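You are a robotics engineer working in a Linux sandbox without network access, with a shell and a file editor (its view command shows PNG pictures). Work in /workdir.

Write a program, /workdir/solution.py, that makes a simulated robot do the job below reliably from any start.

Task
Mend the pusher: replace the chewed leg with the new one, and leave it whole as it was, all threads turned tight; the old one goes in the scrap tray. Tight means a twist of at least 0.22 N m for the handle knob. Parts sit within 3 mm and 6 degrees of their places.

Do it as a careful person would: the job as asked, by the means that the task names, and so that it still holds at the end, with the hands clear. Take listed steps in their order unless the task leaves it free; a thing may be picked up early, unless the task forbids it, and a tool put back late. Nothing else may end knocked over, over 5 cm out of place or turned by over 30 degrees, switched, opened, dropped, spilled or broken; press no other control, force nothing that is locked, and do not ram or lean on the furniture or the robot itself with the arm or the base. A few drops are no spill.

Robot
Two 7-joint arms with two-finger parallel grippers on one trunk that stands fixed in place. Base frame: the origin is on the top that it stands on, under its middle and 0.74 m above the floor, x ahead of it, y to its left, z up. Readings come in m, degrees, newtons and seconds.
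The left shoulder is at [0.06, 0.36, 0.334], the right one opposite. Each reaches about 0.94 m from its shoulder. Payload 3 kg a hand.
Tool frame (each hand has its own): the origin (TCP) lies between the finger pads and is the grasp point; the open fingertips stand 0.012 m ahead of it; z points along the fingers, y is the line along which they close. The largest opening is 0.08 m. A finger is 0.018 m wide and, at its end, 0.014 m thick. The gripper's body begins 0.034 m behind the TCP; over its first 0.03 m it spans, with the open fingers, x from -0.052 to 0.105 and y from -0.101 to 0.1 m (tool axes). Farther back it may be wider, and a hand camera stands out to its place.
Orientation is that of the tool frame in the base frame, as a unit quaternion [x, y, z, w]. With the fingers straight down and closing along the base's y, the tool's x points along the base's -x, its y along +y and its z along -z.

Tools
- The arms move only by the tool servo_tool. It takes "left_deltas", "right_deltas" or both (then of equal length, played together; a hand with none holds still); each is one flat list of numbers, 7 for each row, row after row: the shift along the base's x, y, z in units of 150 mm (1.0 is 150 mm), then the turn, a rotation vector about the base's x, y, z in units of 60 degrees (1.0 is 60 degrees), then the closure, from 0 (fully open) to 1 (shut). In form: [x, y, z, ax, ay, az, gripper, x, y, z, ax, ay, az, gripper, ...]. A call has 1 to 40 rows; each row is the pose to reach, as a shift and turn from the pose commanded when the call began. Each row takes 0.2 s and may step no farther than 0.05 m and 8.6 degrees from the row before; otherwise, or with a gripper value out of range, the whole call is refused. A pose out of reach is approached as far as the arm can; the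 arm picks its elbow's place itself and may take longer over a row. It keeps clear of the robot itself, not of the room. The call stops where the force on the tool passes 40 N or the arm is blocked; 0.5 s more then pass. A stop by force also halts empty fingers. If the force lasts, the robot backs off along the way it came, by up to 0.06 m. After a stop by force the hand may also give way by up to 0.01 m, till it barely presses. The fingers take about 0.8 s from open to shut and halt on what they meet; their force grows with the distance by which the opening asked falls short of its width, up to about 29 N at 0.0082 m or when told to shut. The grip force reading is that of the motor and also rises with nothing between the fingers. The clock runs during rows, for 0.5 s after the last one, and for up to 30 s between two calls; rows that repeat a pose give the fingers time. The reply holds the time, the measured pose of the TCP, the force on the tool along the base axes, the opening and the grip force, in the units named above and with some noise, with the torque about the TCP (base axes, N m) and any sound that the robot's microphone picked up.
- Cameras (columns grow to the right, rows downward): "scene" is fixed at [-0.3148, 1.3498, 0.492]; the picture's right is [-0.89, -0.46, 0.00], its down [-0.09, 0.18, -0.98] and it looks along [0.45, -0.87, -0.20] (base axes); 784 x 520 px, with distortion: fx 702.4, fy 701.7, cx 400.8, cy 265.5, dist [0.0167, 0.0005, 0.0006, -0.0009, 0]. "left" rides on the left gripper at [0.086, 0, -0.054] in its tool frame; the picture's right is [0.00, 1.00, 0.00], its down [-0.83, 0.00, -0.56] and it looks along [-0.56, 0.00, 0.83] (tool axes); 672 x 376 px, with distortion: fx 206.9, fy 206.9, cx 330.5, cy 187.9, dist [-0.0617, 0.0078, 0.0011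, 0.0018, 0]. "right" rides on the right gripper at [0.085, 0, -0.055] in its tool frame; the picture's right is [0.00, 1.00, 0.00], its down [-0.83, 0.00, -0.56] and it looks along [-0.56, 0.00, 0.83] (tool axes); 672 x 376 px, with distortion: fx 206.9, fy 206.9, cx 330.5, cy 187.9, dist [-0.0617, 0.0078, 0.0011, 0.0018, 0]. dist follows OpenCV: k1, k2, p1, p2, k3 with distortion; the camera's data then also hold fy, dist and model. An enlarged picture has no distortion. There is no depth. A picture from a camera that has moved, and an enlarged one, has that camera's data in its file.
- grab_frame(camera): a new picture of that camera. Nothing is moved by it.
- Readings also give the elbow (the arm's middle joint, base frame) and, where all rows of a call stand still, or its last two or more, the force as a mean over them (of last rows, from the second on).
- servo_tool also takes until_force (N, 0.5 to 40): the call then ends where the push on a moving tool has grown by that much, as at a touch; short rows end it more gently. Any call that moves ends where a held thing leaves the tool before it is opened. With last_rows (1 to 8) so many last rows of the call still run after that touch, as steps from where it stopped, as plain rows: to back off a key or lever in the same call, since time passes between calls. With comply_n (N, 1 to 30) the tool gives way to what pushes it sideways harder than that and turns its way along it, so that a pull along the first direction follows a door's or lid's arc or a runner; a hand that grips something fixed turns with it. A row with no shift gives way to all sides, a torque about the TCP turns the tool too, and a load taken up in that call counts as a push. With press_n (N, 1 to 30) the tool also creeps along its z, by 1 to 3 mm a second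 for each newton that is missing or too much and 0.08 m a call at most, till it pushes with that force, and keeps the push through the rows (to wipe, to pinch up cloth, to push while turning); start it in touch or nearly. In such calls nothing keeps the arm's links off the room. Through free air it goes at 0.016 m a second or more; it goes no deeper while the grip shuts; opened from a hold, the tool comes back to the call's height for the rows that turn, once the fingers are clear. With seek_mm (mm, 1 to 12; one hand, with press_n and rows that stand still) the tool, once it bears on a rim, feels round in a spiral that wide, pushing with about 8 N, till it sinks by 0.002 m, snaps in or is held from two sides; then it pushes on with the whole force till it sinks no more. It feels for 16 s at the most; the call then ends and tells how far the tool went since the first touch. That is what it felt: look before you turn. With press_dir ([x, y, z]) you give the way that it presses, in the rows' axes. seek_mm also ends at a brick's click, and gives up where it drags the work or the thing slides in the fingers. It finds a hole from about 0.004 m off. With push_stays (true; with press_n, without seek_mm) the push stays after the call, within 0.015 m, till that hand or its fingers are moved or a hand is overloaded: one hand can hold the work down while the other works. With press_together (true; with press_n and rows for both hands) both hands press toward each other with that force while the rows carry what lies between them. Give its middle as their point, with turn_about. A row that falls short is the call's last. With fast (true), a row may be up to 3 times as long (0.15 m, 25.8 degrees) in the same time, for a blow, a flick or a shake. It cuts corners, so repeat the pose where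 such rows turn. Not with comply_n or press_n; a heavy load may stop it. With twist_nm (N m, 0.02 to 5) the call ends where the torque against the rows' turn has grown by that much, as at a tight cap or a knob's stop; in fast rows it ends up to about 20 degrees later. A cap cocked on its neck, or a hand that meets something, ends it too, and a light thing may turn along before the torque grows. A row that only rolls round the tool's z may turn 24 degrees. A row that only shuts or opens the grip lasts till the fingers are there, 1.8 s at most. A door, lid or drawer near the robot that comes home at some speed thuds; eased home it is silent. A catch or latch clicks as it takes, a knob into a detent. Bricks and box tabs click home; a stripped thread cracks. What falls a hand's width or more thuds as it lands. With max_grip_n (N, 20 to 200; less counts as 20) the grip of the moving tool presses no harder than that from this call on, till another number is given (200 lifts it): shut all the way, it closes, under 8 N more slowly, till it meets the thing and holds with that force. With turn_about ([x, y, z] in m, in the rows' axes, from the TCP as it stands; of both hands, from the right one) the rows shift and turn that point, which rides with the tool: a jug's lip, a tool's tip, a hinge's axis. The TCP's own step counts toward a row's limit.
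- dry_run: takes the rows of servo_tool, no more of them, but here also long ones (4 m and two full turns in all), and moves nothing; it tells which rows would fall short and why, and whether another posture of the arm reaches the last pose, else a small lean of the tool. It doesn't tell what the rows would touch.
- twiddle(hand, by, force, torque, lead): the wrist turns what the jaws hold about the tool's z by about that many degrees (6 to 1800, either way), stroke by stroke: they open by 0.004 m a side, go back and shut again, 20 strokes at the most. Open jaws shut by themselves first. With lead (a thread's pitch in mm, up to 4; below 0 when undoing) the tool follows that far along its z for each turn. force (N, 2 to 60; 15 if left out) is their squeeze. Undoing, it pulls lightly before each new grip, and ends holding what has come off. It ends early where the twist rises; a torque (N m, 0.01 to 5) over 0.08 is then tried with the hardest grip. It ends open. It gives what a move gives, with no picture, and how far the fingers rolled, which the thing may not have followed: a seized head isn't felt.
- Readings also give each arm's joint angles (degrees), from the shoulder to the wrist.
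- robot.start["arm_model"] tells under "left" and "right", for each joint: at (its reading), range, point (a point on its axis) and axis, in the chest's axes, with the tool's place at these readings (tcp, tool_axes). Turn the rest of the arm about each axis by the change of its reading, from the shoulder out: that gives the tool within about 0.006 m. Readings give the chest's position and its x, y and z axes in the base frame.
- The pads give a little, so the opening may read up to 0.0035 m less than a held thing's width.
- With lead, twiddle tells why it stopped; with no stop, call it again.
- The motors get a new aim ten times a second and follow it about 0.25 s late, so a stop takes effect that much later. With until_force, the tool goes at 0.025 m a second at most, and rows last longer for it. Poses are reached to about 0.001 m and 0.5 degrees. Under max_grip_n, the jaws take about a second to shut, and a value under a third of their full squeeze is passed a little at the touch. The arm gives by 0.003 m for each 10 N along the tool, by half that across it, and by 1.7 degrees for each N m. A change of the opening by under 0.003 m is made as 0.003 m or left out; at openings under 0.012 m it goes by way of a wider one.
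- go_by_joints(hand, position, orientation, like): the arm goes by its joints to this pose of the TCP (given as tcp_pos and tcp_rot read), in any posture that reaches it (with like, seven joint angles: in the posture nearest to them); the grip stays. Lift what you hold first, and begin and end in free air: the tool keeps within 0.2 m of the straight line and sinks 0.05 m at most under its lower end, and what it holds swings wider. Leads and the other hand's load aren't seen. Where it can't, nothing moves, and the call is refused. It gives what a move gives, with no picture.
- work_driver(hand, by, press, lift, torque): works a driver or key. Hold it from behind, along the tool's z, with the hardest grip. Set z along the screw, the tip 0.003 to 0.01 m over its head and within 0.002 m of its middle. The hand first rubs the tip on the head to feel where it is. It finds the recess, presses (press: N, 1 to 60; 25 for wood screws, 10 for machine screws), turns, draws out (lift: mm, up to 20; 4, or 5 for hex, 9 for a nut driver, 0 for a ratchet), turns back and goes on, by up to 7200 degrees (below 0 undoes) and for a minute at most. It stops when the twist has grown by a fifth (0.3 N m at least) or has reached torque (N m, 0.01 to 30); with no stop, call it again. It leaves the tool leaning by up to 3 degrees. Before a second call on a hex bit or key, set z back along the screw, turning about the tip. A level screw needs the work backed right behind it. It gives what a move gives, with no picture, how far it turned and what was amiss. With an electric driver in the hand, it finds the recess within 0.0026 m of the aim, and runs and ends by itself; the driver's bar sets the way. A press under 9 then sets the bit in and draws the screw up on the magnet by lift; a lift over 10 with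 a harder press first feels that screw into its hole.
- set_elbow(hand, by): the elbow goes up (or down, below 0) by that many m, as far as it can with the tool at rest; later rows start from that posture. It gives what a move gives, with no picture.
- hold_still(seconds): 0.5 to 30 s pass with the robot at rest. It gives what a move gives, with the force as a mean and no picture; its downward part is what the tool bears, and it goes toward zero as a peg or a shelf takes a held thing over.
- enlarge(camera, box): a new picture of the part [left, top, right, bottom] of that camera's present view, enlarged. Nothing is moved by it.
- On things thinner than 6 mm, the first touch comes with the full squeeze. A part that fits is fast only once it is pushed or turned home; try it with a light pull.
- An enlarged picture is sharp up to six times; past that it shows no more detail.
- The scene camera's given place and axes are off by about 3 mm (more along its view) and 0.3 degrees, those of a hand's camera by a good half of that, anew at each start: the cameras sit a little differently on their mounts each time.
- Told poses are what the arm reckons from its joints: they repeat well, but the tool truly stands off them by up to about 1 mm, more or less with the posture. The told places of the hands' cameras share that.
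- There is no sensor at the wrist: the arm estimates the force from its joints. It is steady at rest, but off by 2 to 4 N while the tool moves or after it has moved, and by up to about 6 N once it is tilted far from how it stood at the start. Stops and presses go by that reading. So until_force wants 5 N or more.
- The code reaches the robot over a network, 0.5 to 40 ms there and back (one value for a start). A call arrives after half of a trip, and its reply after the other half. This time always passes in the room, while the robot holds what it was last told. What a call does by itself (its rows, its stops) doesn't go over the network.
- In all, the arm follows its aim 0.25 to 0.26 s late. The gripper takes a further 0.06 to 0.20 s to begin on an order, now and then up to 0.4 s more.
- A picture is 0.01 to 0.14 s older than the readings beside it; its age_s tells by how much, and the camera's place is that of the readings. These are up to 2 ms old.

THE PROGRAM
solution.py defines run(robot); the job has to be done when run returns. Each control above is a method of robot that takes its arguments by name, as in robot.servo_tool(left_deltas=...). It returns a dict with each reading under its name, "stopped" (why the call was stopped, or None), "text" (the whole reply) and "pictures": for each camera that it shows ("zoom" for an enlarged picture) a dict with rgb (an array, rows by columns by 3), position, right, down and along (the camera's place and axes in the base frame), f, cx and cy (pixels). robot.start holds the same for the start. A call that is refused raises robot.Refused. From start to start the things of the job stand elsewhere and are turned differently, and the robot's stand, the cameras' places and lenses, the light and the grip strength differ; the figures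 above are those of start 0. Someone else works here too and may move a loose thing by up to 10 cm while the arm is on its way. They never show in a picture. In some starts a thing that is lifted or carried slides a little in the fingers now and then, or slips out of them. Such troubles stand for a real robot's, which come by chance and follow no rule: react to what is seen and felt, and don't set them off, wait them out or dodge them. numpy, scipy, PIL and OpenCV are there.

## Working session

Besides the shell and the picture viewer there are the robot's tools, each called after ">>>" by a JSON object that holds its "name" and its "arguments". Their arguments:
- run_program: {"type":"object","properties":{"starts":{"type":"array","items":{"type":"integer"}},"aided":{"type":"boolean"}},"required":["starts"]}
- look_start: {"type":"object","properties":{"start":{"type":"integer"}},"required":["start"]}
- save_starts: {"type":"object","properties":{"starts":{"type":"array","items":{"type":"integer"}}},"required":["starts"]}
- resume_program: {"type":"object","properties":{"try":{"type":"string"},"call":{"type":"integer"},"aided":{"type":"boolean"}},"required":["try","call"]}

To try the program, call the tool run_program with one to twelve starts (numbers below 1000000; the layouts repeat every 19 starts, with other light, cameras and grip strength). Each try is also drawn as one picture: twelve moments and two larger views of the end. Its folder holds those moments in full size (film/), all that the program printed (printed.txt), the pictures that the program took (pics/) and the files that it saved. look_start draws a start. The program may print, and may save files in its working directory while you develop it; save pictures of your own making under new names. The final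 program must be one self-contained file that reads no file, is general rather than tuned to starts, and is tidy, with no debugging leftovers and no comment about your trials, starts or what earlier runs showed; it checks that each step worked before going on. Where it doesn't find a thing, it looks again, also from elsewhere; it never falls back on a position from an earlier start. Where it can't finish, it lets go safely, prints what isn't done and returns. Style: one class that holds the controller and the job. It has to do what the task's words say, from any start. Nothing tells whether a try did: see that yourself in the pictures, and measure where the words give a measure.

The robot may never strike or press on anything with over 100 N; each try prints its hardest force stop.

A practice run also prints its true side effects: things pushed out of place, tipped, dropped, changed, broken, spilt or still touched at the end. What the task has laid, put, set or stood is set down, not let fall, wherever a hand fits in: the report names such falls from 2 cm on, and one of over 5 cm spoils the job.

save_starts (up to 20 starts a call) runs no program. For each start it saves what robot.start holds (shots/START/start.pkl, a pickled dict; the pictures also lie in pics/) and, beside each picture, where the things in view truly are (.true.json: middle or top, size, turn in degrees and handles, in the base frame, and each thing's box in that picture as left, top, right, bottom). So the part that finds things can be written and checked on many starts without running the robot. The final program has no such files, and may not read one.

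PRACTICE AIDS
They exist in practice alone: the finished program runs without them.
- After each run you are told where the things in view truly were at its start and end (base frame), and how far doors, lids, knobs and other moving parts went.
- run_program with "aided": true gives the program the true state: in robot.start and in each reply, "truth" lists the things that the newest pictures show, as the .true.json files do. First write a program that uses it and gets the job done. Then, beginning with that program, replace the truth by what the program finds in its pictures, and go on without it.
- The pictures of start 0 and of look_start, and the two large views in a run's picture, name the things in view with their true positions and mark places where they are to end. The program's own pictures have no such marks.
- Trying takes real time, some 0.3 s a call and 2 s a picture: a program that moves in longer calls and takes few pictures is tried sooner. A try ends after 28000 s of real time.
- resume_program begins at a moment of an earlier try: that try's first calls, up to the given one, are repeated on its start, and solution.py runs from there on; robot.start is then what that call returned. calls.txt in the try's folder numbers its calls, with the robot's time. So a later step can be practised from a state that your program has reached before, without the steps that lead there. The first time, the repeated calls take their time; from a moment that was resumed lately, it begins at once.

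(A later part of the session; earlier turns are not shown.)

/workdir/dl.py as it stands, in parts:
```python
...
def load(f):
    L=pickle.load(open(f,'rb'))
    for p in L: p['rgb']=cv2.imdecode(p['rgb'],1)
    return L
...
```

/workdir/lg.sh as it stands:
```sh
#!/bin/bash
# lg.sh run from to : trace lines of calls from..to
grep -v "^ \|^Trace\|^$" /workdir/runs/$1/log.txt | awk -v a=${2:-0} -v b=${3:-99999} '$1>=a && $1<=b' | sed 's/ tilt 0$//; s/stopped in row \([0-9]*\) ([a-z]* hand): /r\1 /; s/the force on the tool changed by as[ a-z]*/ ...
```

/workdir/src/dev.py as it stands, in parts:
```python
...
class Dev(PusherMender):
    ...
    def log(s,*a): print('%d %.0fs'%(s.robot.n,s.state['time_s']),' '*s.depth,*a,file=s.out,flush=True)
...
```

>>> {"name": "run_program", "arguments": {"starts": [1,9,14,3,7,8,10,12,16,17,37,42], "aided": true}}

```text
start 1: the program ran to its end; ended at 970 s after 714 calls; force stops 0; side effects: none; picture: runs/031_start1/film.png
truly, at the start (base frame, m): pusher sole middle [0.229, 0.21, 0.039], turned -91.0 degrees; leg middle [0.013, -0.114, 0.022], turned 10.0 degrees; leg middle [0.246, 0.21, 0.022], turned 89.0 degrees; riser middle [0.229, 0.21, 0.041], turned -91.0 degrees; pusher handle middle [0.229, 0.21, 0.092], turned -91.0 degrees; handle knob middle [0.231, 0.307, 0.076], turned -91.0 degrees; handle knob middle [0.226, 0.111, 0.076], turned -91.0 degrees; chewed leg middle [0.211, 0.21, 0.022], turned -91.0 degrees; scrap top [0.312, -0.176, 0.004], turned -98.0 degrees; pusher leaflet middle [0.51, 0.03, 0.133], turned -90.0 degrees; clamp knob middle [0.35, 0.527, 0.013], turned -90.0 degrees; clamp knob middle [0.35, 0.452, 0.013], turned -70.0 degrees; spacer middle [0.345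, 0.595, 0.014], turned -90.0 degrees; spacer middle [0.345, 0.655, 0.014], turned -90.0 degrees; scrap tray middle [0.312, -0.176, 0.015], turned -98.0 degrees; feather middle [0.259, 0.516, 0.008], turned -93.0 degrees
truly, at the end (base frame, m): pusher sole middle [0.229, 0.21, 0.039], turned -91.0 degrees; leg middle [0.211, 0.21, 0.022], turned -91.0 degrees; leg middle [0.246, 0.21, 0.022], turned 89.0 degrees; riser middle [0.23, 0.211, 0.041], turned -91.0 degrees; pusher handle middle [0.23, 0.211, 0.092], turned -91.0 degrees; handle knob middle [0.23, 0.309, 0.076], turned 156.0 degrees; handle knob middle [0.228, 0.113, 0.076], turned 97.0 degrees; chewed leg middle [0.315, -0.175, 0.026], turned 82.0 degrees; scrap top [0.312, -0.176, 0.004], turned -98.0 degrees; feather board leaflet middle [0.543, 0.82, 0.133], turned -90.0 degrees; spacer middle [0.345, 0.655, 0.014], turned -90.0 degrees; feather middle [0.258, 0.655, 0.008], turned -88.0 degrees; feather middle [0.259, 0.609, 0.008], turned -92.0 degrees; spacer middle [0.345, 0.595, 0.014], turned -90.0 degrees
assemble riser: the fingers landed on the riser
assemble riser: the riser is not where it was

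start 9: the program ran to its end; ended at 957 s after 679 calls; force stops 0; side effects: none; picture: runs/031_start9/film.png
truly, at the start (base frame, m): pusher sole middle [0.13, -0.163, 0.039], turned -68.0 degrees; leg middle [0.274, -0.21, 0.022], turned 101.0 degrees; leg middle [0.147, -0.157, 0.022], turned 112.0 degrees; riser middle [0.13, -0.163, 0.041], turned -68.0 degrees; pusher handle middle [0.13, -0.163, 0.092], turned -68.0 degrees; chewed leg middle [0.114, -0.17, 0.022], turned -68.0 degrees; pusher leaflet middle [0.534, 0.1, 0.133], turned -90.0 degrees; scrap tray middle [0.282, 0.029, 0.015], turned 172.0 degrees
truly, at the end (base frame, m): pusher sole middle [0.132, -0.166, 0.039], turned -67.0 degrees; leg middle [0.115, -0.173, 0.022], turned -67.0 degrees; leg middle [0.148, -0.159, 0.022], turned 113.0 degrees; riser middle [0.131, -0.165, 0.041], turned -67.0 degrees; pusher handle middle [0.132, -0.165, 0.092], turned -67.0 degrees; handle knob middle [0.093, -0.075, 0.076], turned 139.0 degrees; chewed leg middle [0.284, 0.038, 0.026], turned 176.0 degrees; feather board leaflet middle [0.543, 0.82, 0.133], turned -90.0 degrees; spacer middle [0.345, 0.655, 0.014], turned -90.0 degrees; feather middle [0.258, 0.655, 0.008], turned -88.0 degrees; feather middle [0.176, 0.657, 0.008], turned -93.0 degrees; feather middle [0.259, 0.609, 0.008], turned -92.0 degrees; spacer middle [0.345, 0.595, 0.014], turned -90.0 degrees; feather middle [0.175, 0.609, 0.008], turned -90.0 degrees
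move_pusher <function PusherMender.mend.<locals>.<lambda> at 0x7f59e2097240>: the left hand was stopped: None

start 14: the program ran to its end; ended at 739 s after 556 calls; force stops 0; side effects: pb knob is still touched; picture: runs/031_start14/film.png
truly, at the start (base frame, m): pusher sole middle [0.291, 0.143, 0.039], turned -45.0 degrees; leg middle [0.304, 0.155, 0.022], turned 135.0 degrees; riser middle [0.291, 0.143, 0.041], turned -45.0 degrees; pusher handle middle [0.291, 0.143, 0.092], turned -45.0 degrees; handle knob middle [0.222, 0.211, 0.076], turned -45.0 degrees; handle knob middle [0.362, 0.073, 0.076], turned -45.0 degrees; chewed leg middle [0.279, 0.13, 0.022], turned -45.0 degrees; clamp knob middle [0.4, 0.452, 0.013], turned -70.0 degrees; pusher leaflet middle [0.577, 0.134, 0.133], turned -90.0 degrees; clamp knob middle [0.4, 0.527, 0.013], turned -90.0 degrees; spacer middle [0.395, 0.595, 0.014], turned -90.0 degrees; scrap tray middle [0.405, -0.12, 0.015], turned -90.0 degrees; spacer middle [0.395, 0.655, 0.014], turned -90.0 degrees
truly, at the end (base frame, m): pusher sole middle [0.257, 0.157, 0.039], turned -44.0 degrees; leg middle [0.244, 0.145, 0.022], turned -44.0 degrees; leg middle [0.269, 0.17, 0.022], turned 136.0 degrees; riser middle [0.256, 0.158, 0.041], turned -44.0 degrees; pusher handle middle [0.256, 0.158, 0.092], turned -44.0 degrees; handle knob middle [0.341, 0.22, 0.186], turned -116.0 degrees; handle knob middle [0.326, 0.089, 0.076], turned -158.0 degrees; chewed leg middle [0.406, -0.12, 0.026], turned -90.0 degrees; scrap top [0.405, -0.12, 0.004], turned -90.0 degrees; pusher leaflet middle [0.577, 0.134, 0.133], turned -90.0 degrees; clamp knob middle [0.4, 0.452, 0.013], turned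 -70.0 degrees; feather middle [0.308, 0.468, 0.008], turned -90.0 degrees; feather middle [0.225, 0.467, 0.008], turned -88.0 degrees; feather middle [0.309, 0.516, 0.008], turned -93.0 degrees; feather middle [0.226, 0.515, 0.008], turned -91.0 degrees; feather middle [0.308, 0.561, 0.008], turned -89.0 degrees
assemble new leg: the new leg is not where it was
assemble first knob: the right hand has no way to [0.18 0.23 0.11]
assemble first knob: the right hand has no way to [0.18 0.23 0.11]
assemble first knob: the right hand has no way to [0.18 0.23 0.11]
assemble first knob: the right hand has no way to [0.18 0.23 0.11]
assemble first knob: the right hand has no way to [0.18 0.23 0.11]
assemble first knob: the right hand has no way to [0.18 0.23 0.11]
FAILED  shift), style.entry + 0.004))
    ~~~~~~~~~~~^^^^^^^^^^^^^^^^^^^^^^^^^^^^^^^^^^^^^^^^^^^^^^^^^^^^^^^^^^^^^^^^^^
  File "solution.py", line 659, in travel
    raise RuntimeError(f"the {self.hand} hand has no way to {goal[:3, 3].round(2)}")
RuntimeError: the right hand has no way to [0.18 0.23 0.11]

start 3: the program ran to its end; ended at 468 s after 326 calls; force stops 0; side effects: pb riser is still touched; picture: runs/031_start3/film.png
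truly, at the start (base frame, m): pusher sole middle [0.172, -0.029, 0.039], turned -106.0 degrees; leg middle [0.358, -0.131, 0.022], turned -83.0 degrees; leg middle [0.189, -0.034, 0.022], turned 74.0 degrees; riser middle [0.172, -0.029, 0.041], turned -106.0 degrees; pusher handle middle [0.172, -0.029, 0.092], turned -106.0 degrees; handle knob middle [0.199, 0.064, 0.076], turned -106.0 degrees; handle knob middle [0.144, -0.124, 0.076], turned -106.0 degrees; chewed leg middle [0.155, -0.024, 0.022], turned -106.0 degrees; scrap top [0.406, 0.144, 0.004], turned 54.0 degrees; pusher leaflet middle [0.634, 0.05, 0.133], turned -90.0 degrees; clamp knob middle [0.45, 0.402, 0.013], turned -70.0 degrees; scrap tray middle [0.406, 0.144, 0.015], turned 54.0 degrees; clamp knob middle [0.45, 0.477, 0.013], turned -90.0 degrees; feather middle [0.358, 0.418, 0.008], turned -90.0 degrees; feather middle [0.359, 0.466, 0.008], turned -93.0 degrees
truly, at the end (base frame, m): pusher sole middle [0.17, -0.033, 0.039], turned -97.0 degrees; leg middle [0.358, -0.131, 0.022], turned -83.0 degrees; leg middle [0.188, -0.035, 0.022], turned 83.0 degrees; riser middle [0.17, -0.032, 0.041], turned -97.0 degrees; pusher handle middle [0.42, 0.319, 0.038], turned -172.0 degrees; handle knob middle [0.261, 0.14, 0.013], turned -149.0 degrees; handle knob middle [0.262, -0.101, 0.013], turned 5.0 degrees; chewed leg middle [0.153, -0.031, 0.022], turned -97.0 degrees; scrap top [0.406, 0.144, 0.004], turned 54.0 degrees; scrap tray middle [0.406, 0.144, 0.015], turned 54.0 degrees
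take_off riser: the riser slipped out of the fingers
scrap old leg: the fingers landed on the old leg
scrap old leg: the fingers landed on the old leg
scrap old leg: the fingers landed on the old leg
scrap old leg: the fingers landed on the old leg
scrap old leg: the fingers landed on the old leg
scrap old leg: the fingers landed on the old leg
FAILED bring
    self.pick(name, plan.grip)
    ~~~~~~~~~^^^^^^^^^^^^^^^^^
  File "solution.py", line 1344, in g
    try: r=f(s,*a,**k)
           ~^^^^^^^^^^
  File "solution.py", line 957, in pick
    raise RuntimeError(f"the fingers landed on the {name}")
RuntimeError: the fingers landed on the old leg

start 7: the program ran to its end; ended at 488 s after 343 calls; force stops 0; side effects: none; picture: runs/031_start7/film.png
truly, at the start (base frame, m): pusher sole middle [0.243, -0.064, 0.039], turned -124.0 degrees; leg middle [0.368, -0.287, 0.022], turned -142.0 degrees; leg middle [0.257, -0.074, 0.022], turned 56.0 degrees; riser middle [0.243, -0.064, 0.041], turned -124.0 degrees; pusher handle middle [0.243, -0.064, 0.092], turned -124.0 degrees; handle knob middle [0.297, 0.016, 0.076], turned -124.0 degrees; handle knob middle [0.187, -0.145, 0.076], turned -124.0 degrees; chewed leg middle [0.228, -0.054, 0.022], turned -124.0 degrees; scrap top [0.452, -0.008, 0.004], turned 88.0 degrees; pusher leaflet middle [0.624, 0.04, 0.133], turned -89.0 degrees; scrap tray middle [0.452, -0.008, 0.015], turned 88.0 degrees
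truly, at the end (base frame, m): pusher sole middle [0.237, -0.105, 0.039], turned -117.0 degrees; leg middle [0.368, -0.287, 0.022], turned -142.0 degrees; leg middle [0.253, -0.113, 0.022], turned 63.0 degrees; riser middle [0.237, -0.106, 0.041], turned -117.0 degrees; pusher handle middle [0.238, -0.105, 0.092], turned -117.0 degrees; handle knob middle [0.358, 0.079, 0.013], turned -142.0 degrees; handle knob middle [0.359, -0.179, 0.013], turned 136.0 degrees; chewed leg middle [0.221, -0.097, 0.022], turned -118.0 degrees; scrap top [0.452, -0.008, 0.004], turned 88.0 degrees; scrap tray middle [0.452, -0.008, 0.015], turned 88.0 degrees; pusher leaflet middle [0.624, 0.04, 0.133], turned -89.0 degrees
take_off handle: the handle slipped out of the fingers
take_off riser: the riser is not on the pusher
take_off riser: the riser is not on the pusher
take_off riser: the sole is out of sight
take_off riser: the sole is out of sight
take_off riser: the sole is out of sight
take_off riser: the sole is out of sight
FAILED olution.py", line 1344, in g
    try: r=f(s,*a,**k)
           ~^^^^^^^^^^
  File "solution.py", line 947, in pick
    self.find(root, view)
    ~~~~~~~~~^^^^^^^^^^^^
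  File "solution.py", line 738, in find
    raise RuntimeError(f"the {name} is out of sight")
RuntimeError: the sole is out of sight

start 8: the program ran to its end; ended at 895 s after 640 calls; force stops 0; side effects: none; picture: runs/031_start8/film.png
truly, at the start (base frame, m): pusher sole middle [0.336, 0.096, 0.039], turned -52.0 degrees; leg middle [0.275, -0.233, 0.022], turned -96.0 degrees; leg middle [0.35, 0.107, 0.022], turned 128.0 degrees; riser middle [0.336, 0.096, 0.041], turned -52.0 degrees; pusher handle middle [0.336, 0.096, 0.092], turned -52.0 degrees; handle knob middle [0.275, 0.172, 0.076], turned -52.0 degrees; handle knob middle [0.397, 0.019, 0.076], turned -52.0 degrees; chewed leg middle [0.322, 0.085, 0.022], turned -52.0 degrees; scrap top [0.405, -0.22, 0.004], turned -90.0 degrees; pusher leaflet middle [0.566, 0.002, 0.133], turned -88.0 degrees; clamp knob middle [0.4, 0.352, 0.013], turned -70.0 degrees; clamp knob middle [0.4, 0.427, 0.013], turned -90.0 degrees; scrap tray middle [0.405, -0.22, 0.015], turned -90.0 degrees; feather middle [0.308, 0.368, 0.008], turned -90.0 degrees; spacer middle [0.395, 0.495, 0.014], turned -90.0 degrees; feather middle [0.309, 0.416, 0.008], turned -93.0 degrees
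truly, at the end (base frame, m): pusher sole middle [0.342, 0.161, 0.039], turned -62.0 degrees; leg middle [0.326, 0.152, 0.022], turned -63.0 degrees; leg middle [0.357, 0.169, 0.022], turned 117.0 degrees; riser middle [0.342, 0.162, 0.041], turned -62.0 degrees; pusher handle middle [0.342, 0.162, 0.092], turned -62.0 degrees; handle knob middle [0.295, 0.247, 0.076], turned -166.0 degrees; handle knob middle [0.388, 0.074, 0.076], turned 36.0 degrees; chewed leg middle [0.408, -0.22, 0.026], turned -90.0 degrees; scrap top [0.405, -0.22, 0.004], turned -90.0 degrees; feather board leaflet middle [0.594, 0.72, 0.133], turned -90.0 degrees
assemble riser: the riser is not right down in its seat
assemble second knob: the sole is not where it was

start 10: the program ran to its end; ended at 947 s after 698 calls; force stops 0; side effects: none; picture: runs/031_start10/film.png
truly, at the start (base frame, m): pusher sole middle [0.227, 0.073, 0.039], turned -117.0 degrees; leg middle [0.193, -0.094, 0.022], turned 173.0 degrees; leg middle [0.243, 0.065, 0.022], turned 63.0 degrees; riser middle [0.227, 0.073, 0.041], turned -117.0 degrees; pusher handle middle [0.227, 0.073, 0.092], turned -117.0 degrees; handle knob middle [0.272, 0.16, 0.076], turned -117.0 degrees; handle knob middle [0.182, -0.015, 0.076], turned -117.0 degrees; chewed leg middle [0.212, 0.081, 0.022], turned -117.0 degrees; scrap top [0.301, -0.27, 0.004], turned -166.0 degrees; pusher leaflet middle [0.562, 0.125, 0.133], turned -94.0 degrees; scrap tray middle [0.301, -0.27, 0.015], turned -166.0 degrees; clamp knob middle [0.45, 0.402, 0.013], turned -70.0 degrees; clamp knob middle [0.45, 0.477, 0.013], turned -90.0 degrees; feather middle [0.358, 0.418, 0.008], turned -90.0 degrees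; feather middle [0.359, 0.466, 0.008], turned -93.0 degrees
truly, at the end (base frame, m): pusher sole middle [0.261, 0.243, 0.039], turned -162.0 degrees; leg middle [0.255, 0.26, 0.022], turned -162.0 degrees; leg middle [0.266, 0.226, 0.022], turned 18.0 degrees; riser middle [0.262, 0.242, 0.041], turned -162.0 degrees; pusher handle middle [0.262, 0.242, 0.092], turned -162.0 degrees; handle knob middle [0.354, 0.273, 0.076], turned 81.0 degrees; handle knob middle [0.167, 0.214, 0.076], turned 86.0 degrees; chewed leg middle [0.299, -0.268, 0.026], turned 13.0 degrees; scrap top [0.301, -0.27, 0.004], turned -166.0 degrees; feather middle [0.358, 0.418, 0.008], turned -90.0 degrees; clamp knob middle [0.45, 0.402, 0.013], turned -70.0 degrees; feather middle [0.275, 0.417, 0.008], turned -88.0 degrees; feather middle [0.359, 0.466, 0.008], turned -93.0 degrees; feather middle [0.276, 0.465, 0.008], turned -91.0 degrees; clamp knob middle [0.45, 0.477, 0.013], turned -90.0 degrees; pusher leaflet middle [0.562, 0.125, 0.133], turned -94.0 degrees
assemble first knob: the sole is not where it was
assemble first knob: the sole is not where it was
assemble first knob: the sole is not where it was
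assemble first knob: the sole is not where it was
assemble first knob: the sole is not where it was
assemble first knob: the sole is not where it was
FAILED b)[2] / PITCH
                 ~~~~~~~~~~~~~~~~~^^^^^^
  File "solution.py", line 871, in check_seated
    self.find("sole", view)
    ~~~~~~~~~^^^^^^^^^^^^^^
  File "solution.py", line 740, in find
    raise RuntimeError(f"the {name} is not where it was")
RuntimeError: the sole is not where it was

start 12: the program ran to its end; ended at 903 s after 663 calls; force stops 0; side effects: none; picture: runs/031_start12/film.png
truly, at the start (base frame, m): pusher sole middle [0.253, 0.115, 0.039], turned -150.0 degrees; leg middle [0.283, -0.266, 0.022], turned 170.0 degrees; leg middle [0.262, 0.1, 0.022], turned 30.0 degrees; riser middle [0.253, 0.115, 0.041], turned -150.0 degrees; pusher handle middle [0.253, 0.115, 0.092], turned -150.0 degrees; handle knob middle [0.337, 0.164, 0.076], turned -150.0 degrees; handle knob middle [0.168, 0.066, 0.076], turned -150.0 degrees; chewed leg middle [0.244, 0.131, 0.022], turned -150.0 degrees; scrap top [0.271, -0.133, 0.004], turned 4.0 degrees; pusher leaflet middle [0.545, -0.018, 0.133], turned -89.0 degrees; clamp knob middle [0.4, 0.427, 0.013], turned -90.0 degrees; spacer middle [0.395, 0.495, 0.014], turned -90.0 degrees; spacer middle [0.395, 0.555, 0.014], turned -90.0 degrees; clamp knob middle [0.4, 0.352, 0.013], turned -70.0 degrees; feather middle [0.308, 0.461, 0.008], turned -89.0 degrees; feather middle [0.309, 0.509, 0.008], turned -92.0 degrees
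truly, at the end (base frame, m): pusher sole middle [0.301, 0.165, 0.039], turned -158.0 degrees; leg middle [0.294, 0.181, 0.022], turned -158.0 degrees; leg middle [0.307, 0.148, 0.022], turned 22.0 degrees; riser middle [0.302, 0.165, 0.041], turned -157.0 degrees; pusher handle middle [0.302, 0.165, 0.092], turned -157.0 degrees; handle knob middle [0.391, 0.203, 0.076], turned 90.0 degrees; handle knob middle [0.21, 0.128, 0.076], turned 90.0 degrees; chewed leg middle [0.269, -0.131, 0.026], turned -178.0 degrees; scrap top [0.271, -0.133, 0.004], turned 4.0 degrees; feather board leaflet middle [0.594, 0.72, 0.133], turned -90.0 degrees

start 16: the program ran to its end; ended at 984 s after 709 calls; force stops 0; side effects: none; picture: runs/031_start16/film.png
truly, at the start (base frame, m): pusher sole middle [0.361, 0.12, 0.039], turned -96.0 degrees; leg middle [0.288, -0.356, 0.022], turned 55.0 degrees; leg middle [0.378, 0.118, 0.022], turned 84.0 degrees; riser middle [0.361, 0.12, 0.041], turned -96.0 degrees; pusher handle middle [0.361, 0.12, 0.092], turned -96.0 degrees; handle knob middle [0.37, 0.216, 0.076], turned -96.0 degrees; handle knob middle [0.351, 0.021, 0.076], turned -96.0 degrees; chewed leg middle [0.343, 0.122, 0.022], turned -96.0 degrees; pusher leaflet middle [0.559, -0.104, 0.133], turned -89.0 degrees; clamp knob middle [0.45, 0.377, 0.013], turned -90.0 degrees; spacer middle [0.445, 0.445, 0.014], turned -90.0 degrees; clamp knob middle [0.45, 0.302, 0.013], turned -70.0 degrees; spacer middle [0.445, 0.505, 0.014], turned -90.0 degrees; feather middle [0.359, 0.366, 0.008], turned -93.0 degrees; feather middle [0.358, 0.411, 0.008], turned -89.0 degrees; feather middle [0.358, 0.318, 0.008], turned -90.0 degrees
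truly, at the end (base frame, m): pusher sole middle [0.291, 0.16, 0.039], turned -108.0 degrees; leg middle [0.274, 0.165, 0.022], turned -109.0 degrees; riser middle [0.292, 0.16, 0.041], turned -108.0 degrees; pusher handle middle [0.292, 0.16, 0.092], turned -108.0 degrees; handle knob middle [0.322, 0.252, 0.076], turned -112.0 degrees; handle knob middle [0.26, 0.067, 0.076], turned 77.0 degrees; chewed leg middle [0.269, -0.141, 0.026], turned -1.0 degrees; scrap top [0.271, -0.144, 0.004], turned 0.0 degrees
assemble second knob: the sole is not where it was
assemble second knob: the sole is not where it was
assemble first knob: the sole is not where it was
assemble first knob: the sole is not where it was
assemble first knob: the sole is not where it was

start 17: the program ran to its end; ended at 893 s after 633 calls; force stops 0; side effects: none; picture: runs/031_start17/film.png
truly, at the start (base frame, m): pusher sole middle [0.238, 0.134, 0.039], turned -156.0 degrees; leg middle [0.33, -0.374, 0.022], turned -137.0 degrees; leg middle [0.245, 0.118, 0.022], turned 24.0 degrees; riser middle [0.238, 0.134, 0.041], turned -156.0 degrees; pusher handle middle [0.238, 0.134, 0.092], turned -156.0 degrees; handle knob middle [0.327, 0.173, 0.076], turned -156.0 degrees; handle knob middle [0.147, 0.095, 0.076], turned -156.0 degrees; chewed leg middle [0.231, 0.151, 0.022], turned -156.0 degrees; scrap top [0.321, -0.128, 0.004], turned -19.0 degrees; pusher leaflet middle [0.595, -0.046, 0.133], turned -87.0 degrees; spacer middle [0.445, 0.505, 0.014], turned -90.0 degrees; spacer middle [0.445, 0.445, 0.014], turned -90.0 degrees; clamp knob middle [0.45, 0.377, 0.013], turned -90.0 degrees; feather middle [0.359, 0.459, 0.008], turned -92.0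 degrees; feather middle [0.358, 0.505, 0.008], turned -88.0 degrees; feather middle [0.358, 0.411, 0.008], turned -89.0 degrees
truly, at the end (base frame, m): pusher sole middle [0.211, 0.096, 0.039], turned -152.0 degrees; leg middle [0.202, 0.112, 0.022], turned -153.0 degrees; leg middle [0.219, 0.08, 0.022], turned 28.0 degrees; riser middle [0.21, 0.096, 0.041], turned -152.0 degrees; pusher handle middle [0.21, 0.096, 0.092], turned -152.0 degrees; handle knob middle [0.298, 0.142, 0.076], turned 35.0 degrees; handle knob middle [0.125, 0.05, 0.076], turned 6.0 degrees; chewed leg middle [0.322, -0.126, 0.026], turned 160.0 degrees; scrap top [0.321, -0.128, 0.004], turned -19.0 degrees

start 37: the program ran to its end; ended at 962 s after 717 calls; force stops 0; side effects: none; picture: runs/031_start37/film.png
truly, at the start (base frame, m): pusher sole middle [0.244, 0.13, 0.039], turned -55.0 degrees; leg middle [0.14, -0.144, 0.022], turned 78.0 degrees; leg middle [0.258, 0.141, 0.022], turned 125.0 degrees; riser middle [0.244, 0.13, 0.041], turned -55.0 degrees; pusher handle middle [0.244, 0.13, 0.092], turned -55.0 degrees; handle knob middle [0.187, 0.209, 0.076], turned -55.0 degrees; handle knob middle [0.301, 0.05, 0.076], turned -55.0 degrees; chewed leg middle [0.229, 0.12, 0.022], turned -55.0 degrees; scrap top [0.405, -0.12, 0.004], turned -90.0 degrees; pusher leaflet middle [0.584, 0.1, 0.133], turned -90.0 degrees; scrap tray middle [0.405, -0.12, 0.015], turned -90.0 degrees; clamp knob middle [0.4, 0.452, 0.013], turned -70.0 degrees; feather middle [0.308, 0.468, 0.008], turned -90.0 degrees; clamp knob middle [0.4, 0.527, 0.013], turned -90.0 degrees; feather middle [0.309, 0.516, 0.008], turned -93.0 degrees; feather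 middle [0.225, 0.467, 0.008], turned -88.0 degrees
truly, at the end (base frame, m): pusher sole middle [0.268, 0.205, 0.039], turned -145.0 degrees; leg middle [0.257, 0.219, 0.022], turned -145.0 degrees; leg middle [0.278, 0.191, 0.022], turned 35.0 degrees; riser middle [0.269, 0.205, 0.041], turned -145.0 degrees; pusher handle middle [0.269, 0.205, 0.092], turned -145.0 degrees; handle knob middle [0.348, 0.262, 0.076], turned 99.0 degrees; handle knob middle [0.187, 0.149, 0.076], turned 103.0 degrees; chewed leg middle [0.407, -0.119, 0.026], turned -90.0 degrees; clamp knob middle [0.4, 0.452, 0.013], turned -70.0 degrees; feather middle [0.308, 0.468, 0.008], turned -90.0 degrees; feather middle [0.225, 0.467, 0.008], turned -88.0 degrees; feather middle [0.309, 0.516, 0.008], turned -93.0 degrees; pusher leaflet middle [0.584, 0.1, 0.133], turned -90.0 degrees; clamp knob middle [0.4, 0.527, 0.013], turned -90.0 degrees; feather middle [0.225, 0.515, 0.008], turned -91.0 degrees; feather middle [0.308, 0.561, 0.008], turned -89.0 degrees
assemble first knob: the sole is not where it was
assemble first knob: the sole is not where it was
assemble first knob: the sole is not where it was
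assemble first knob: the sole is not where it was
assemble first knob: the sole is not where it was
assemble first knob: the sole is not where it was
FAILED b)[2] / PITCH
                 ~~~~~~~~~~~~~~~~~^^^^^^
  File "solution.py", line 871, in check_seated
    self.find("sole", view)
    ~~~~~~~~~^^^^^^^^^^^^^^
  File "solution.py", line 740, in find
    raise RuntimeError(f"the {name} is not where it was")
RuntimeError: the sole is not where it was

start 42: the program ran to its end; ended at 956 s after 709 calls; force stops 0; side effects: none; picture: runs/031_start42/film.png
truly, at the start (base frame, m): pusher sole middle [0.25, 0.14, 0.039], turned -39.0 degrees; leg middle [0.264, -0.063, 0.022], turned -166.0 degrees; leg middle [0.261, 0.154, 0.022], turned 141.0 degrees; riser middle [0.25, 0.14, 0.041], turned -39.0 degrees; pusher handle middle [0.25, 0.14, 0.092], turned -39.0 degrees; handle knob middle [0.174, 0.201, 0.076], turned -39.0 degrees; handle knob middle [0.327, 0.079, 0.076], turned -39.0 degrees; chewed leg middle [0.239, 0.127, 0.022], turned -39.0 degrees; scrap top [0.455, -0.17, 0.004], turned -90.0 degrees; clamp knob middle [0.45, 0.402, 0.013], turned -70.0 degrees; pusher leaflet middle [0.617, 0.0, 0.133], turned -91.0 degrees; clamp knob middle [0.45, 0.477, 0.013], turned -90.0 degrees; spacer middle [0.445, 0.545, 0.014], turned -90.0 degrees; spacer middle [0.445, 0.605, 0.014], turned -90.0 degrees; scrap tray middle [0.455, -0.17, 0.015], turned -90.0 degrees; feather board leaflet middle [0.644, 0.77, 0.133], turned -90.0 degrees
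truly, at the end (base frame, m): pusher sole middle [0.248, 0.142, 0.039], turned -38.0 degrees; leg middle [0.238, 0.128, 0.022], turned -38.0 degrees; leg middle [0.26, 0.156, 0.022], turned 142.0 degrees; riser middle [0.249, 0.141, 0.041], turned -38.0 degrees; pusher handle middle [0.249, 0.141, 0.092], turned -38.0 degrees; handle knob middle [0.171, 0.202, 0.076], turned -130.0 degrees; handle knob middle [0.325, 0.081, 0.076], turned 172.0 degrees; chewed leg middle [0.447, -0.17, 0.026], turned -90.0 degrees; scrap top [0.455, -0.17, 0.004], turned -90.0 degrees; feather middle [0.276, 0.607, 0.008], turned -93.0 degrees; feather middle [0.358, 0.605, 0.008], turned -88.0 degrees
assemble second knob: the sole is not where it was
assemble second knob: the sole is not where it was
assemble second knob: the sole is not where it was
assemble second knob: the sole is not where it was
assemble first knob: the first knob is not where it was
assemble first knob: the fingers landed on the first knob
```

```bash
cd /workdir; for s in 8 12 16 17 14 10 37 42; do echo == $s; grep -n "SETBACK\|move_pusher\|cramped" runs/031_start$s/log.txt | cut -c1-140; grep "fit sole" runs/031_start$s/log.txt | awk '{ if (($9*$9+$10*$10)>36 || $15*$15>9) print }' | cut -c1-130 | head -12; done
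```

```text
== 8
14:37 62s  < cramped  0.0
248:363 516s   SETBACK the riser is not right down in its seat
356:502 702s   SETBACK the sole is not where it was
17 21s   fit sole/None n3 sup 0.68 d 34.9 94.8 -3.3 | -0.0 -0.0 -51.8 err 0.2 -1.6 -3.8 0.2 tilt 0
502 702s    fit sole/None n1 sup 0.34 d -2.5 8.4 -0.4 | 0.1 0.0 -2.0 err -1.8 -10.9 0.3 6.2 tilt 0
502 702s    fit sole/None n3 sup 0.53 d -2.2 19.9 -1.0 | 0.1 0.0 -8.9 err -2.0 0.4 -0.4 -0.8 tilt 0
== 12
14:37 59s  < cramped  0.0
17 19s   fit sole/None n3 sup 0.69 d -45.8 116.8 -1.0 | 0.0 0.0 29.6 err 1.9 0.9 -1.5 -0.4 tilt 0
654 888s    fit sole/None n1 sup 0.58 d -4.3 -6.0 -1.2 | -0.0 -0.0 -2.7 err -1.9 -0.8 -1.9 0.1 tilt 0
== 16
14:37 58s  < cramped  0.0
361:513 711s   SETBACK the sole is not where it was
377:530 730s   SETBACK the sole is not where it was
479:664 925s   SETBACK the sole is not where it was
491:676 938s   SETBACK the sole is not where it was
503:688 953s   SETBACK the sole is not where it was
17 19s   fit sole/None n3 sup 0.67 d 60.8 121.2 -1.4 | 0.0 -0.0 84.4 err 1.2 0.3 -1.9 0.4 tilt 0
513 711s    fit sole/None n1 sup 0.62 d 0.8 -8.5 0.0 | -0.0 -0.0 5.0 err -1.9 -3.2 -0.6 1.7 tilt 0
530 730s    fit sole/None n1 sup 0.67 d -2.1 12.7 0.1 | 0.1 0.0 -5.2 err -1.0 -0.1 -0.3 0.3 tilt 0
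664 925s    fit sole/None n3 sup 0.95 d -1.7 -10.2 0.4 | -0.0 0.0 -4.4 err 0.7 -0.7 -0.3 -0.2 tilt 0
676 938s    fit sole/None n1 sup 0.42 d -2.3 -7.7 -0.6 | 0.0 -0.0 -3.2 err 0.0 3.4 -0.8 1.8 tilt 0
676 938s    fit sole/None n3 sup 0.59 d -3.5 -11.9 -1.3 | -0.0 -0.0 -5.1 err -0.9 -0.8 -1.5 -0.1 tilt 0
688 953s    fit sole/None n1 sup 0.43 d -1.8 -8.4 -0.6 | 0.0 0.0 -3.0 err -0.6 3.5 -0.8 2.6 tilt 0
688 953s    fit sole/None n3 sup 0.74 d -2.3 -12.2 -0.6 | 0.0 -0.0 -5.2 err -0.8 -0.3 -0.8 0.5 tilt 0
705 974s    fit sole/None n3 sup 0.73 d -1.1 -7.4 -0.3 | 0.0 -0.0 -3.5 err -0.3 -0.8 -1.2 -0.4 tilt 0
== 17
14:37 59s  < cramped  0.0
17 19s   fit sole/None n3 sup 0.78 d -63.0 133.6 -2.1 | -0.0 0.0 23.8 err -1.1 0.1 -2.6 -0.2 tilt 0
== 14
14:37 60s  < cramped  0.0
214:313 458s   SETBACK the new leg is not where it was
382:540 731s   SETBACK the right hand has no way to [0.18 0.23 0.11]
388:544 734s   SETBACK the right hand has no way to [0.18 0.23 0.11]
394:547 736s   SETBACK the right hand has no way to [0.18 0.23 0.11]
400:550 737s   SETBACK the right hand has no way to [0.18 0.23 0.11]
406:553 738s   SETBACK the right hand has no way to [0.18 0.23 0.11]
412:556 739s   SETBACK the right hand has no way to [0.18 0.23 0.11]
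17 20s   fit sole/None n3 sup 0.65 d -10.7 143.0 0.2 | -0.1 0.0 -44.5 err -1.2 -1.1 -0.3 0.5 tilt 0
== 10
14:37 61s  < cramped  0.0
453:632 868s   SETBACK the sole is not where it was
464:644 882s   SETBACK the sole is not where it was
475:656 896s   SETBACK the sole is not where it was
486:668 909s   SETBACK the sole is not where it was
497:680 923s   SETBACK the sole is not where it was
513:698 946s   SETBACK the sole is not where it was
17 20s   fit sole/None n3 sup 0.54 d -71.7 73.1 -2.9 | 0.0 0.0 63.1 err 0.7 -1.1 -3.4 0.1 tilt 0
632 868s    fit sole/None n3 sup 0.58 d -6.1 -17.1 -0.2 | 0.0 -0.1 -8.1 err -2.4 -0.1 -0.3 -1.0 tilt 0
644 882s    fit sole/None n1 sup 0.56 d -5.6 -12.9 -1.4 | 0.1 -0.1 -7.0 err -2.2 -0.5 -1.1 -0.7 tilt 0
656 896s    fit sole/None n1 sup 0.60 d -4.4 -11.8 -0.8 | 0.1 -0.1 -5.7 err -2.2 0.1 -0.5 -0.6 tilt 0
668 909s    fit sole/None n1 sup 0.52 d -4.7 -13.5 -0.9 | 0.1 -0.1 -7.0 err -1.8 -0.1 -0.5 -0.6 tilt 0
680 923s    fit sole/None n1 sup 0.51 d -4.4 -12.6 -0.5 | 0.1 -0.0 -6.3 err -1.6 -0.4 -0.3 0.1 tilt 0
698 946s    fit sole/None n1 sup 0.75 d -3.5 -10.4 0.5 | -0.0 0.0 -5.2 err 0.3 1.1 0.4 -0.7 tilt 0
== 37
14:37 59s  < cramped  1.0
15:37 59s  > move_pusher  l
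461:652 881s   SETBACK the sole is not where it was
473:664 896s   SETBACK the sole is not where it was
485:676 911s   SETBACK the sole is not where it was
503:693 933s   SETBACK the sole is not where it was
514:705 949s   SETBACK the sole is not where it was
526:717 962s   SETBACK the sole is not where it was
17 20s   fit sole/None n3 sup 0.67 d -56.3 128.4 2.3 | -0.1 -0.1 -54.7 err 1.0 -1.2 1.8 0.3 tilt 0
652 881s    fit sole/None n3 sup 0.61 d -4.9 -12.1 -1.1 | 0.1 0.0 -5.4 err -1.5 1.4 -0.9 -0.2 tilt 0
664 896s    fit sole/None n1 sup 0.50 d -4.4 -8.5 -0.7 | 0.1 0.0 -4.8 err -1.6 4.7 -0.5 1.7 tilt 0
664 896s    fit sole/None n3 sup 0.48 d -5.3 -10.9 -1.3 | 0.1 0.0 -5.8 err -2.3 2.2 -1.1 0.8 tilt 0
676 911s    fit sole/None n1 sup 0.47 d -5.1 -6.3 -0.7 | 0.1 -0.0 -3.4 err -2.0 3.5 -0.9 1.6 tilt 0
676 911s    fit sole/None n3 sup 0.57 d -5.0 -9.0 -0.5 | 0.1 -0.0 -5.1 err -1.8 0.8 -0.6 -0.1 tilt 0
693 933s    fit sole/None n1 sup 0.47 d -4.1 -9.6 -0.2 | -0.0 0.0 -5.0 err -1.5 2.7 -0.8 1.3 tilt 0
693 933s    fit sole/None n3 sup 0.46 d -4.2 -11.1 -0.1 | 0.0 0.0 -6.0 err -1.5 1.1 -0.8 0.3 tilt 0
705 949s    fit sole/None n1 sup 0.54 d -4.0 -8.0 -0.7 | 0.0 0.0 -4.3 err -1.9 1.3 -0.6 0.7 tilt 0
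717 962s    fit sole/None n1 sup 0.48 d -3.7 -11.8 -0.0 | 0.2 -0.0 -6.4 err -1.4 0.6 -0.2 0.0 tilt 0
717 962s    fit sole/None n3 sup 0.46 d -3.8 -12.0 -0.0 | 0.2 -0.0 -6.5 err -1.4 0.4 -0.2 -0.1 tilt 0
== 42
14:37 60s  < cramped  1.0
15:37 60s  > move_pusher  l
352:500 685s   SETBACK the sole is not where it was
363:512 698s   SETBACK the sole is not where it was
374:524 710s   SETBACK the sole is not where it was
385:536 726s   SETBACK the sole is not where it was
407:558 752s   SETBACK the first knob is not where it was
414:565 760s   SETBACK the fingers landed on the first knob
510:690 934s  > move_pusher  r
17 20s   fit sole/None n3 sup 0.67 d -48.6 141.9 -0.1 | 0.0 0.1 -38.9 err -0.1 2.3 -0.6 0.1 tilt 0
500 685s    fit sole/None n1 sup 0.79 d 1.9 13.3 -0.5 | 0.0 0.0 -6.1 err 0.6 0.0 -0.6 0.3 tilt 0
512 698s    fit sole/None n1 sup 0.73 d 1.0 19.6 -0.9 | 0.0 0.0 -9.3 err 0.2 -0.0 -0.3 -0.1 tilt 0
524 710s    fit sole/None n1 sup 0.68 d 2.4 19.2 -0.9 | 0.0 -0.0 -9.5 err 1.2 1.4 -0.3 0.3 tilt 0
536 726s    fit sole/None n1 sup 0.77 d 2.8 16.5 -0.3 | 0.1 -0.1 -7.8 err 0.9 -0.2 -0.2 0.3 tilt 0
580 776s    fit sole/None n1 sup 0.74 d 7.1 -1.4 0.4 | 0.0 0.1 0.1 err 1.2 0.7 0.1 -0.2 tilt 0
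689 932s    fit sole/None n3 sup 0.65 d -0.7 5.3 -0.5 | -0.0 0.0 3.2 err 0.5 1.4 -0.1 0.3 tilt 0
```

```bash
cd /workdir && cat > walk.py <<'E'
import sys,pickle,numpy as np
for r in sys.argv[1:]:
    S=pickle.load(open('runs/%s/log.pkl'%r,'rb')); print('==',r); last=None; out=[]
    for s in S:
        t=[t for t in (s['truth'] or []) if t['name']=='pusher sole']
        if not t: continue
        c=np.r_[np.array(t[0]['centre'][:2])*1000,t[0]['yaw']]
        if last is None or abs(c-last).max()>2.5:
            out.append('%d:(%.0f %.0f %.0f)'%(s['call'],*c)); last=c
    print(' '.join(out))
E
python walk.py 031_start12 031_start17 031_start8 031_start14; ./lg.sh 031_start12 0 999 | grep "^[0-9]* [0-9]*s  *> " | cut -c1-50 | grep -v "pick\|set_down\|peek" | tr '\n' ';'
```

```text
== 031_start12
8:(253 115 -150) 119:(255 118 -147) 202:(255 122 -145) 226:(256 125 -145) 246:(258 128 -145) 458:(261 130 -146) 474:(264 132 -146) 486:(267 133 -147) 502:(270 134 -147) 514:(273 134 -147) 528:(276 136 -146) 538:(275 139 -145) 583:(278 140 -145) 591:(282 142 -146) 603:(286 144 -147) 611:(289 145 -148) 623:(292 149 -149) 635:(296 149 -150) 644:(300 151 -151) 654:(301 159 -155) 659:(301 165 -158)
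== 031_start17
8:(238 134 -156) 72:(235 133 -156) 88:(231 130 -156) 104:(227 128 -156) 120:(224 126 -156) 136:(221 124 -155) 180:(217 121 -155) 196:(214 119 -154) 212:(211 117 -153) 228:(207 115 -152) 236:(204 112 -150) 248:(201 109 -149) 429:(203 106 -148) 457:(205 103 -147) 481:(207 100 -147) 498:(210 100 -146) 570:(212 97 -147) 590:(210 94 -149) 624:(213 92 -150) 629:(211 96 -152)
== 031_start8
8:(336 96 -52) 71:(336 99 -52) 107:(334 102 -50) 170:(333 105 -48) 190:(336 105 -47) 206:(339 105 -45) 226:(342 105 -44) 278:(345 104 -42) 455:(346 103 -45) 497:(343 105 -45) 502:(356 119 -53) 543:(355 122 -51) 557:(353 126 -52) 565:(353 129 -53) 573:(351 133 -54) 577:(350 136 -55) 585:(349 139 -56) 593:(348 142 -56) 597:(347 145 -57) 605:(346 148 -58) 613:(345 153 -59) 621:(345 157 -60) 626:(344 160 -61)
== 031_start14
8:(291 143 -45) 75:(288 146 -44) 87:(285 147 -42) 107:(282 147 -41) 135:(279 147 -40) 174:(277 150 -39) 186:(274 150 -39) 202:(270 152 -40) 214:(267 155 -39) 222:(264 156 -39) 230:(261 158 -40) 246:(258 159 -40) 444:(258 156 -41) 468:(257 153 -43) 528:(257 157 -44)
0 0s  > survey  l;5 6s   > overview  r;17 19s  > calibrate  r;28 44s  > calibrate  l;37 59s  > take_off first knob l;37 59s   > unscrew first knob l;146 224s  > take_off second knob r;146 224s   > unscrew second knob r;253 377s  > take_off handle r;270 397s  > take_off riser r;286 417s  > scrap old leg r;305 439s  > assemble new leg r;321 461s   > unload  l;341 489s   > insert new leg r;356 503s  > assemble riser r;366 513s   > insert riser r;378 529s  > assemble handle r;388 536s   > insert handle r;418 561s  > assemble second knob r;428 569s   > insert second knob r;436 577s   > tighten second knob r;539 729s  > assemble first knob r;549 737s   > insert first knob r;557 745s   > tighten first knob r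;
```

```bash
cd /workdir && ./lg.sh 031_start10 590 700 | grep -v "fit first" | cut -c1-140
```

```text
591 800s    < stroke first knob u 868 rise 4.8 (3.0) yaw 71.2 turned -107 False gap 0.0318
593 801s    fit sole/None n1 sup 0.65 d -2.8 0.6 0.2 | -0.0 0.0 -0.5 err -1.9 0.7 -0.8 -0.3
595 806s    < stroke first knob u 760 rise 4.4 (2.6) yaw 36.8 turned -108 False gap 0.0322
597 806s    fit sole/None n1 sup 0.64 d -2.2 1.4 -0.2 | 0.0 -0.0 -0.5 err -2.8 1.5 -1.0 0.2
599 811s    < stroke first knob u 652 rise 4.0 (2.3) yaw 70.6 turned -107 False gap 0.0318
601 812s    fit sole/None n1 sup 0.67 d -2.3 1.0 -0.1 | 0.0 -0.0 -0.5 err -2.4 1.7 -1.1 -0.3
603 817s    < stroke first knob u 546 rise 3.7 (1.9) yaw 35.3 turned -107 False gap 0.0322
605 818s    fit sole/None n1 sup 0.60 d -2.4 -0.3 0.3 | -0.1 0.1 -0.8 err -2.0 0.5 -0.8 -0.1
607 824s    < stroke first knob u 439 rise 3.2 (1.5) yaw 0.6 turned -108 False gap 0.0318
609 824s    fit sole/None n1 sup 0.65 d -2.9 0.6 -0.2 | 0.0 -0.0 -0.3 err -2.8 1.1 -1.0 -0.4
611 829s    < stroke first knob u 331 rise 2.8 (1.1) yaw 38.3 turned -108 False gap 0.0322
613 830s    fit sole/None n1 sup 0.65 d -2.3 1.0 -0.4 | 0.0 -0.0 -0.9 err -2.4 1.3 -1.4 -0.3
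615 836s    < stroke first knob u 223 rise 2.6 (0.8) yaw 71.4 turned -107 False gap 0.0322
617 837s    fit sole/None n1 sup 0.64 d -2.9 0.1 0.5 | -0.0 0.0 -0.5 err -3.0 1.5 -0.9 -0.8
621 848s    < firm_turn first knob [72.0417  0.    ] gap 0.0459 0.0 z 0.0817 q [71 40 -6 99  6 41 20]
621 848s    < stroke first knob u 115 rise 2.2 (0.4) yaw 35.9 turned -72 False gap 0.0459
622 848s    fit sole/None n1 sup 0.45 d -2.1 -1.1 0.4 | 0.0 0.0 -1.6 err -0.9 -0.8 -0.4 -1.4
622 848s    fit sole/None n3 sup 0.53 d -2.3 -1.1 0.4 | 0.0 0.0 -1.6 err -1.1 -0.8 -0.5 -1.4
625 854s     stop: r17 the torque grew by the amount asked; t [0.34   0.2511 0.0865] F [-1.0, 0.0, -2.7] Tz -0.05
626 861s    < firm_turn first knob [64.7819  1.    ] gap 0.0462 0.0 z 0.0941 q [68 39 -3 99  3 42 16]
626 861s    < stroke first knob u 43 rise 1.8 (0.1) yaw 41.6 turned -65 True gap 0.0462
627 861s    fit sole/None n1 sup 0.58 d -2.0 0.9 0.4 | -0.0 -0.0 -0.5 err -0.4 -0.6 -0.1 -0.9
630 865s     stop: r6 the torque grew by the amount asked; th [0.34   0.2544 0.0863] F [-0.8, -1.4, -2.2] Tz -0.11
631 868s    < firm_turn first knob [18.8358  1.    ] gap 0.0462 0.1 z 0.0935 q [64 39  2 98 -1 42  1]
631 868s    < stroke first knob u -22 rise 1.3 (-0.1) yaw 43.8 turned -19 True gap 0.0462
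632 868s    fit sole/None n1 sup 0.34 d -5.4 -0.9 -0.5 | 0.1 -0.0 1.4 err -1.2 16.4 -0.6 8.5
632 868s    fit sole/None n3 sup 0.58 d -6.1 -17.1 -0.2 | 0.0 -0.1 -8.1 err -2.4 -0.1 -0.3 -1.0
632 868s   SETBACK the sole is not where it was
632 868s  > recover  r
633 871s  > assemble first knob r
633 871s   > tighten first knob r
637 872s     fit sole/None n1 sup 0.70 d 0.4 0.6 0.6 | -0.0 0.1 0.2 err -2.0 0.4 0.3 -0.8
639 876s    < reach_knob first knob 180.0
642 880s     stop: r3 the torque grew by the amount asked; th [0.3417 0.2591 0.0868] F [-1.5, -0.8, -1.8] Tz -0.1
643 882s    < firm_turn first knob [9.1754 1.    ] gap 0.0462 0.1 z 0.0948 q [ 58  40   8  97  -7  43 -23]
643 882s    < stroke first knob u -41 rise 1.1 (-0.1) yaw 33.0 turned -9 True gap 0.0462
644 882s    fit sole/None n1 sup 0.56 d -5.6 -12.9 -1.4 | 0.1 -0.1 -7.0 err -2.2 -0.5 -1.1 -0.7
644 882s   SETBACK the sole is not where it was
644 882s  > recover  r
645 884s  > assemble first knob r
645 884s   > tighten first knob r
649 886s     fit sole/None n1 sup 0.80 d -0.2 0.5 1.4 | -0.1 0.1 -0.1 err -2.4 0.0 0.3 -0.9
651 889s    < reach_knob first knob 180.0
654 894s     stop: r3 the torque grew by the amount asked; th [0.3434 0.2642 0.0876] F [-0.7, -1.0, -0.3] Tz 0.03
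655 896s    < firm_turn first knob [7.5366 1.    ] gap 0.0459 0.1 z 0.0947 q [ 58  41   9  95  -8  44 -15]
655 896s    < stroke first knob u -50 rise 1.0 (-0.2) yaw 31.3 turned -8 True gap 0.0459
656 896s    fit sole/None n1 sup 0.60 d -4.4 -11.8 -0.8 | 0.1 -0.1 -5.7 err -2.2 0.1 -0.5 -0.6
656 896s   SETBACK the sole is not where it was
656 896s  > recover  r
657 897s  > assemble first knob r
657 897s   > tighten first knob r
661 900s     fit sole/None n1 sup 0.83 d 0.5 0.8 0.9 | -0.1 0.1 -0.0 err -1.7 0.9 0.4 -0.7
663 903s    < reach_knob first knob 180.0
666 907s     stop: r3 the torque grew by the amount asked; th [0.3459 0.2671 0.0873] F [0.7, 0.2, -2.4] Tz -0.18
667 909s    < firm_turn first knob [7.7156 1.    ] gap 0.0462 0.1 z 0.095 q [58 42  9 94 -9 45 -7]
667 909s    < stroke first knob u -57 rise 0.7 (-0.2) yaw 30.2 turned -8 True gap 0.0462
668 909s    fit sole/None n1 sup 0.52 d -4.7 -13.5 -0.9 | 0.1 -0.1 -7.0 err -1.8 -0.1 -0.5 -0.6
668 909s   SETBACK the sole is not where it was
668 909s  > recover  r
669 911s  > assemble first knob r
669 911s   > tighten first knob r
673 913s     fit sole/None n1 sup 0.72 d -0.3 0.3 0.6 | -0.1 0.1 -0.0 err -2.0 0.2 0.1 -0.6
675 916s    < reach_knob first knob 180.0
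678 920s     stop: r3 the torque grew by the amount asked; th [0.349  0.2701 0.0868] F [0.3, 0.0, -3.9] Tz -0.1
679 923s    < firm_turn first knob [6.947 1.   ] gap 0.0459 0.1 z 0.0945 q [ 56  43  11  93 -11  45   0]
679 923s    < stroke first knob u -65 rise 0.5 (-0.2) yaw 29.6 turned -7 True gap 0.0459
680 923s    fit sole/None n1 sup 0.51 d -4.4 -12.6 -0.5 | 0.1 -0.0 -6.3 err -1.6 -0.4 -0.3 0.1
680 923s   SETBACK the sole is not where it was
680 923s  > recover  r
681 924s  > assemble first knob r
681 924s   > tighten first knob r
686 930s     fit sole/None n1 sup 0.72 d 1.4 0.5 -0.0 | -0.1 -0.0 -0.3 err -0.2 0.3 -0.4 -0.3
688 934s    < reach_knob first knob 0.0
691 938s     stop: r2 the torque grew by the amount asked; th [0.3499 0.2702 0.086 ] F [1.6, -0.4, -1.6] Tz -0.06
692 940s    < firm_turn first knob [1.9713 1.    ] gap 0.0462 0.1 z 0.0935 q [  55   43   12   92  -12   45 -178]
692 940s    < stroke first knob u -72 rise 0.3 (-0.2) yaw 30.9 turned -2 True gap 0.0462
693 940s    fit sole/None n1 sup 0.75 d -2.3 -1.3 0.3 | 0.1 0.0 -1.2 err -0.8 0.4 -0.1 -0.5
696 944s     stop: r4 the torque grew by the amount asked; th [0.3535 0.2721 0.0871] F [0.2, 0.3, -2.2] Tz -0.14
697 946s    < firm_turn first knob [9.2528 1.    ] gap 0.0462 0.0 z 0.0948 q [  55   43   12   92  -11   45 -172]
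697 946s    < stroke first knob u -74 rise 0.4 (-0.3) yaw 31.6 turned -9 True gap 0.0462
698 946s    fit sole/None n1 sup 0.75 d -3.5 -10.4 0.5 | -0.0 0.0 -5.2 err 0.3 1.1 0.4 -0.7
698 946s   SETBACK the sole is not where it was
698 946s  Traceback (most recent call last):
698 946s  end cpu 69
```

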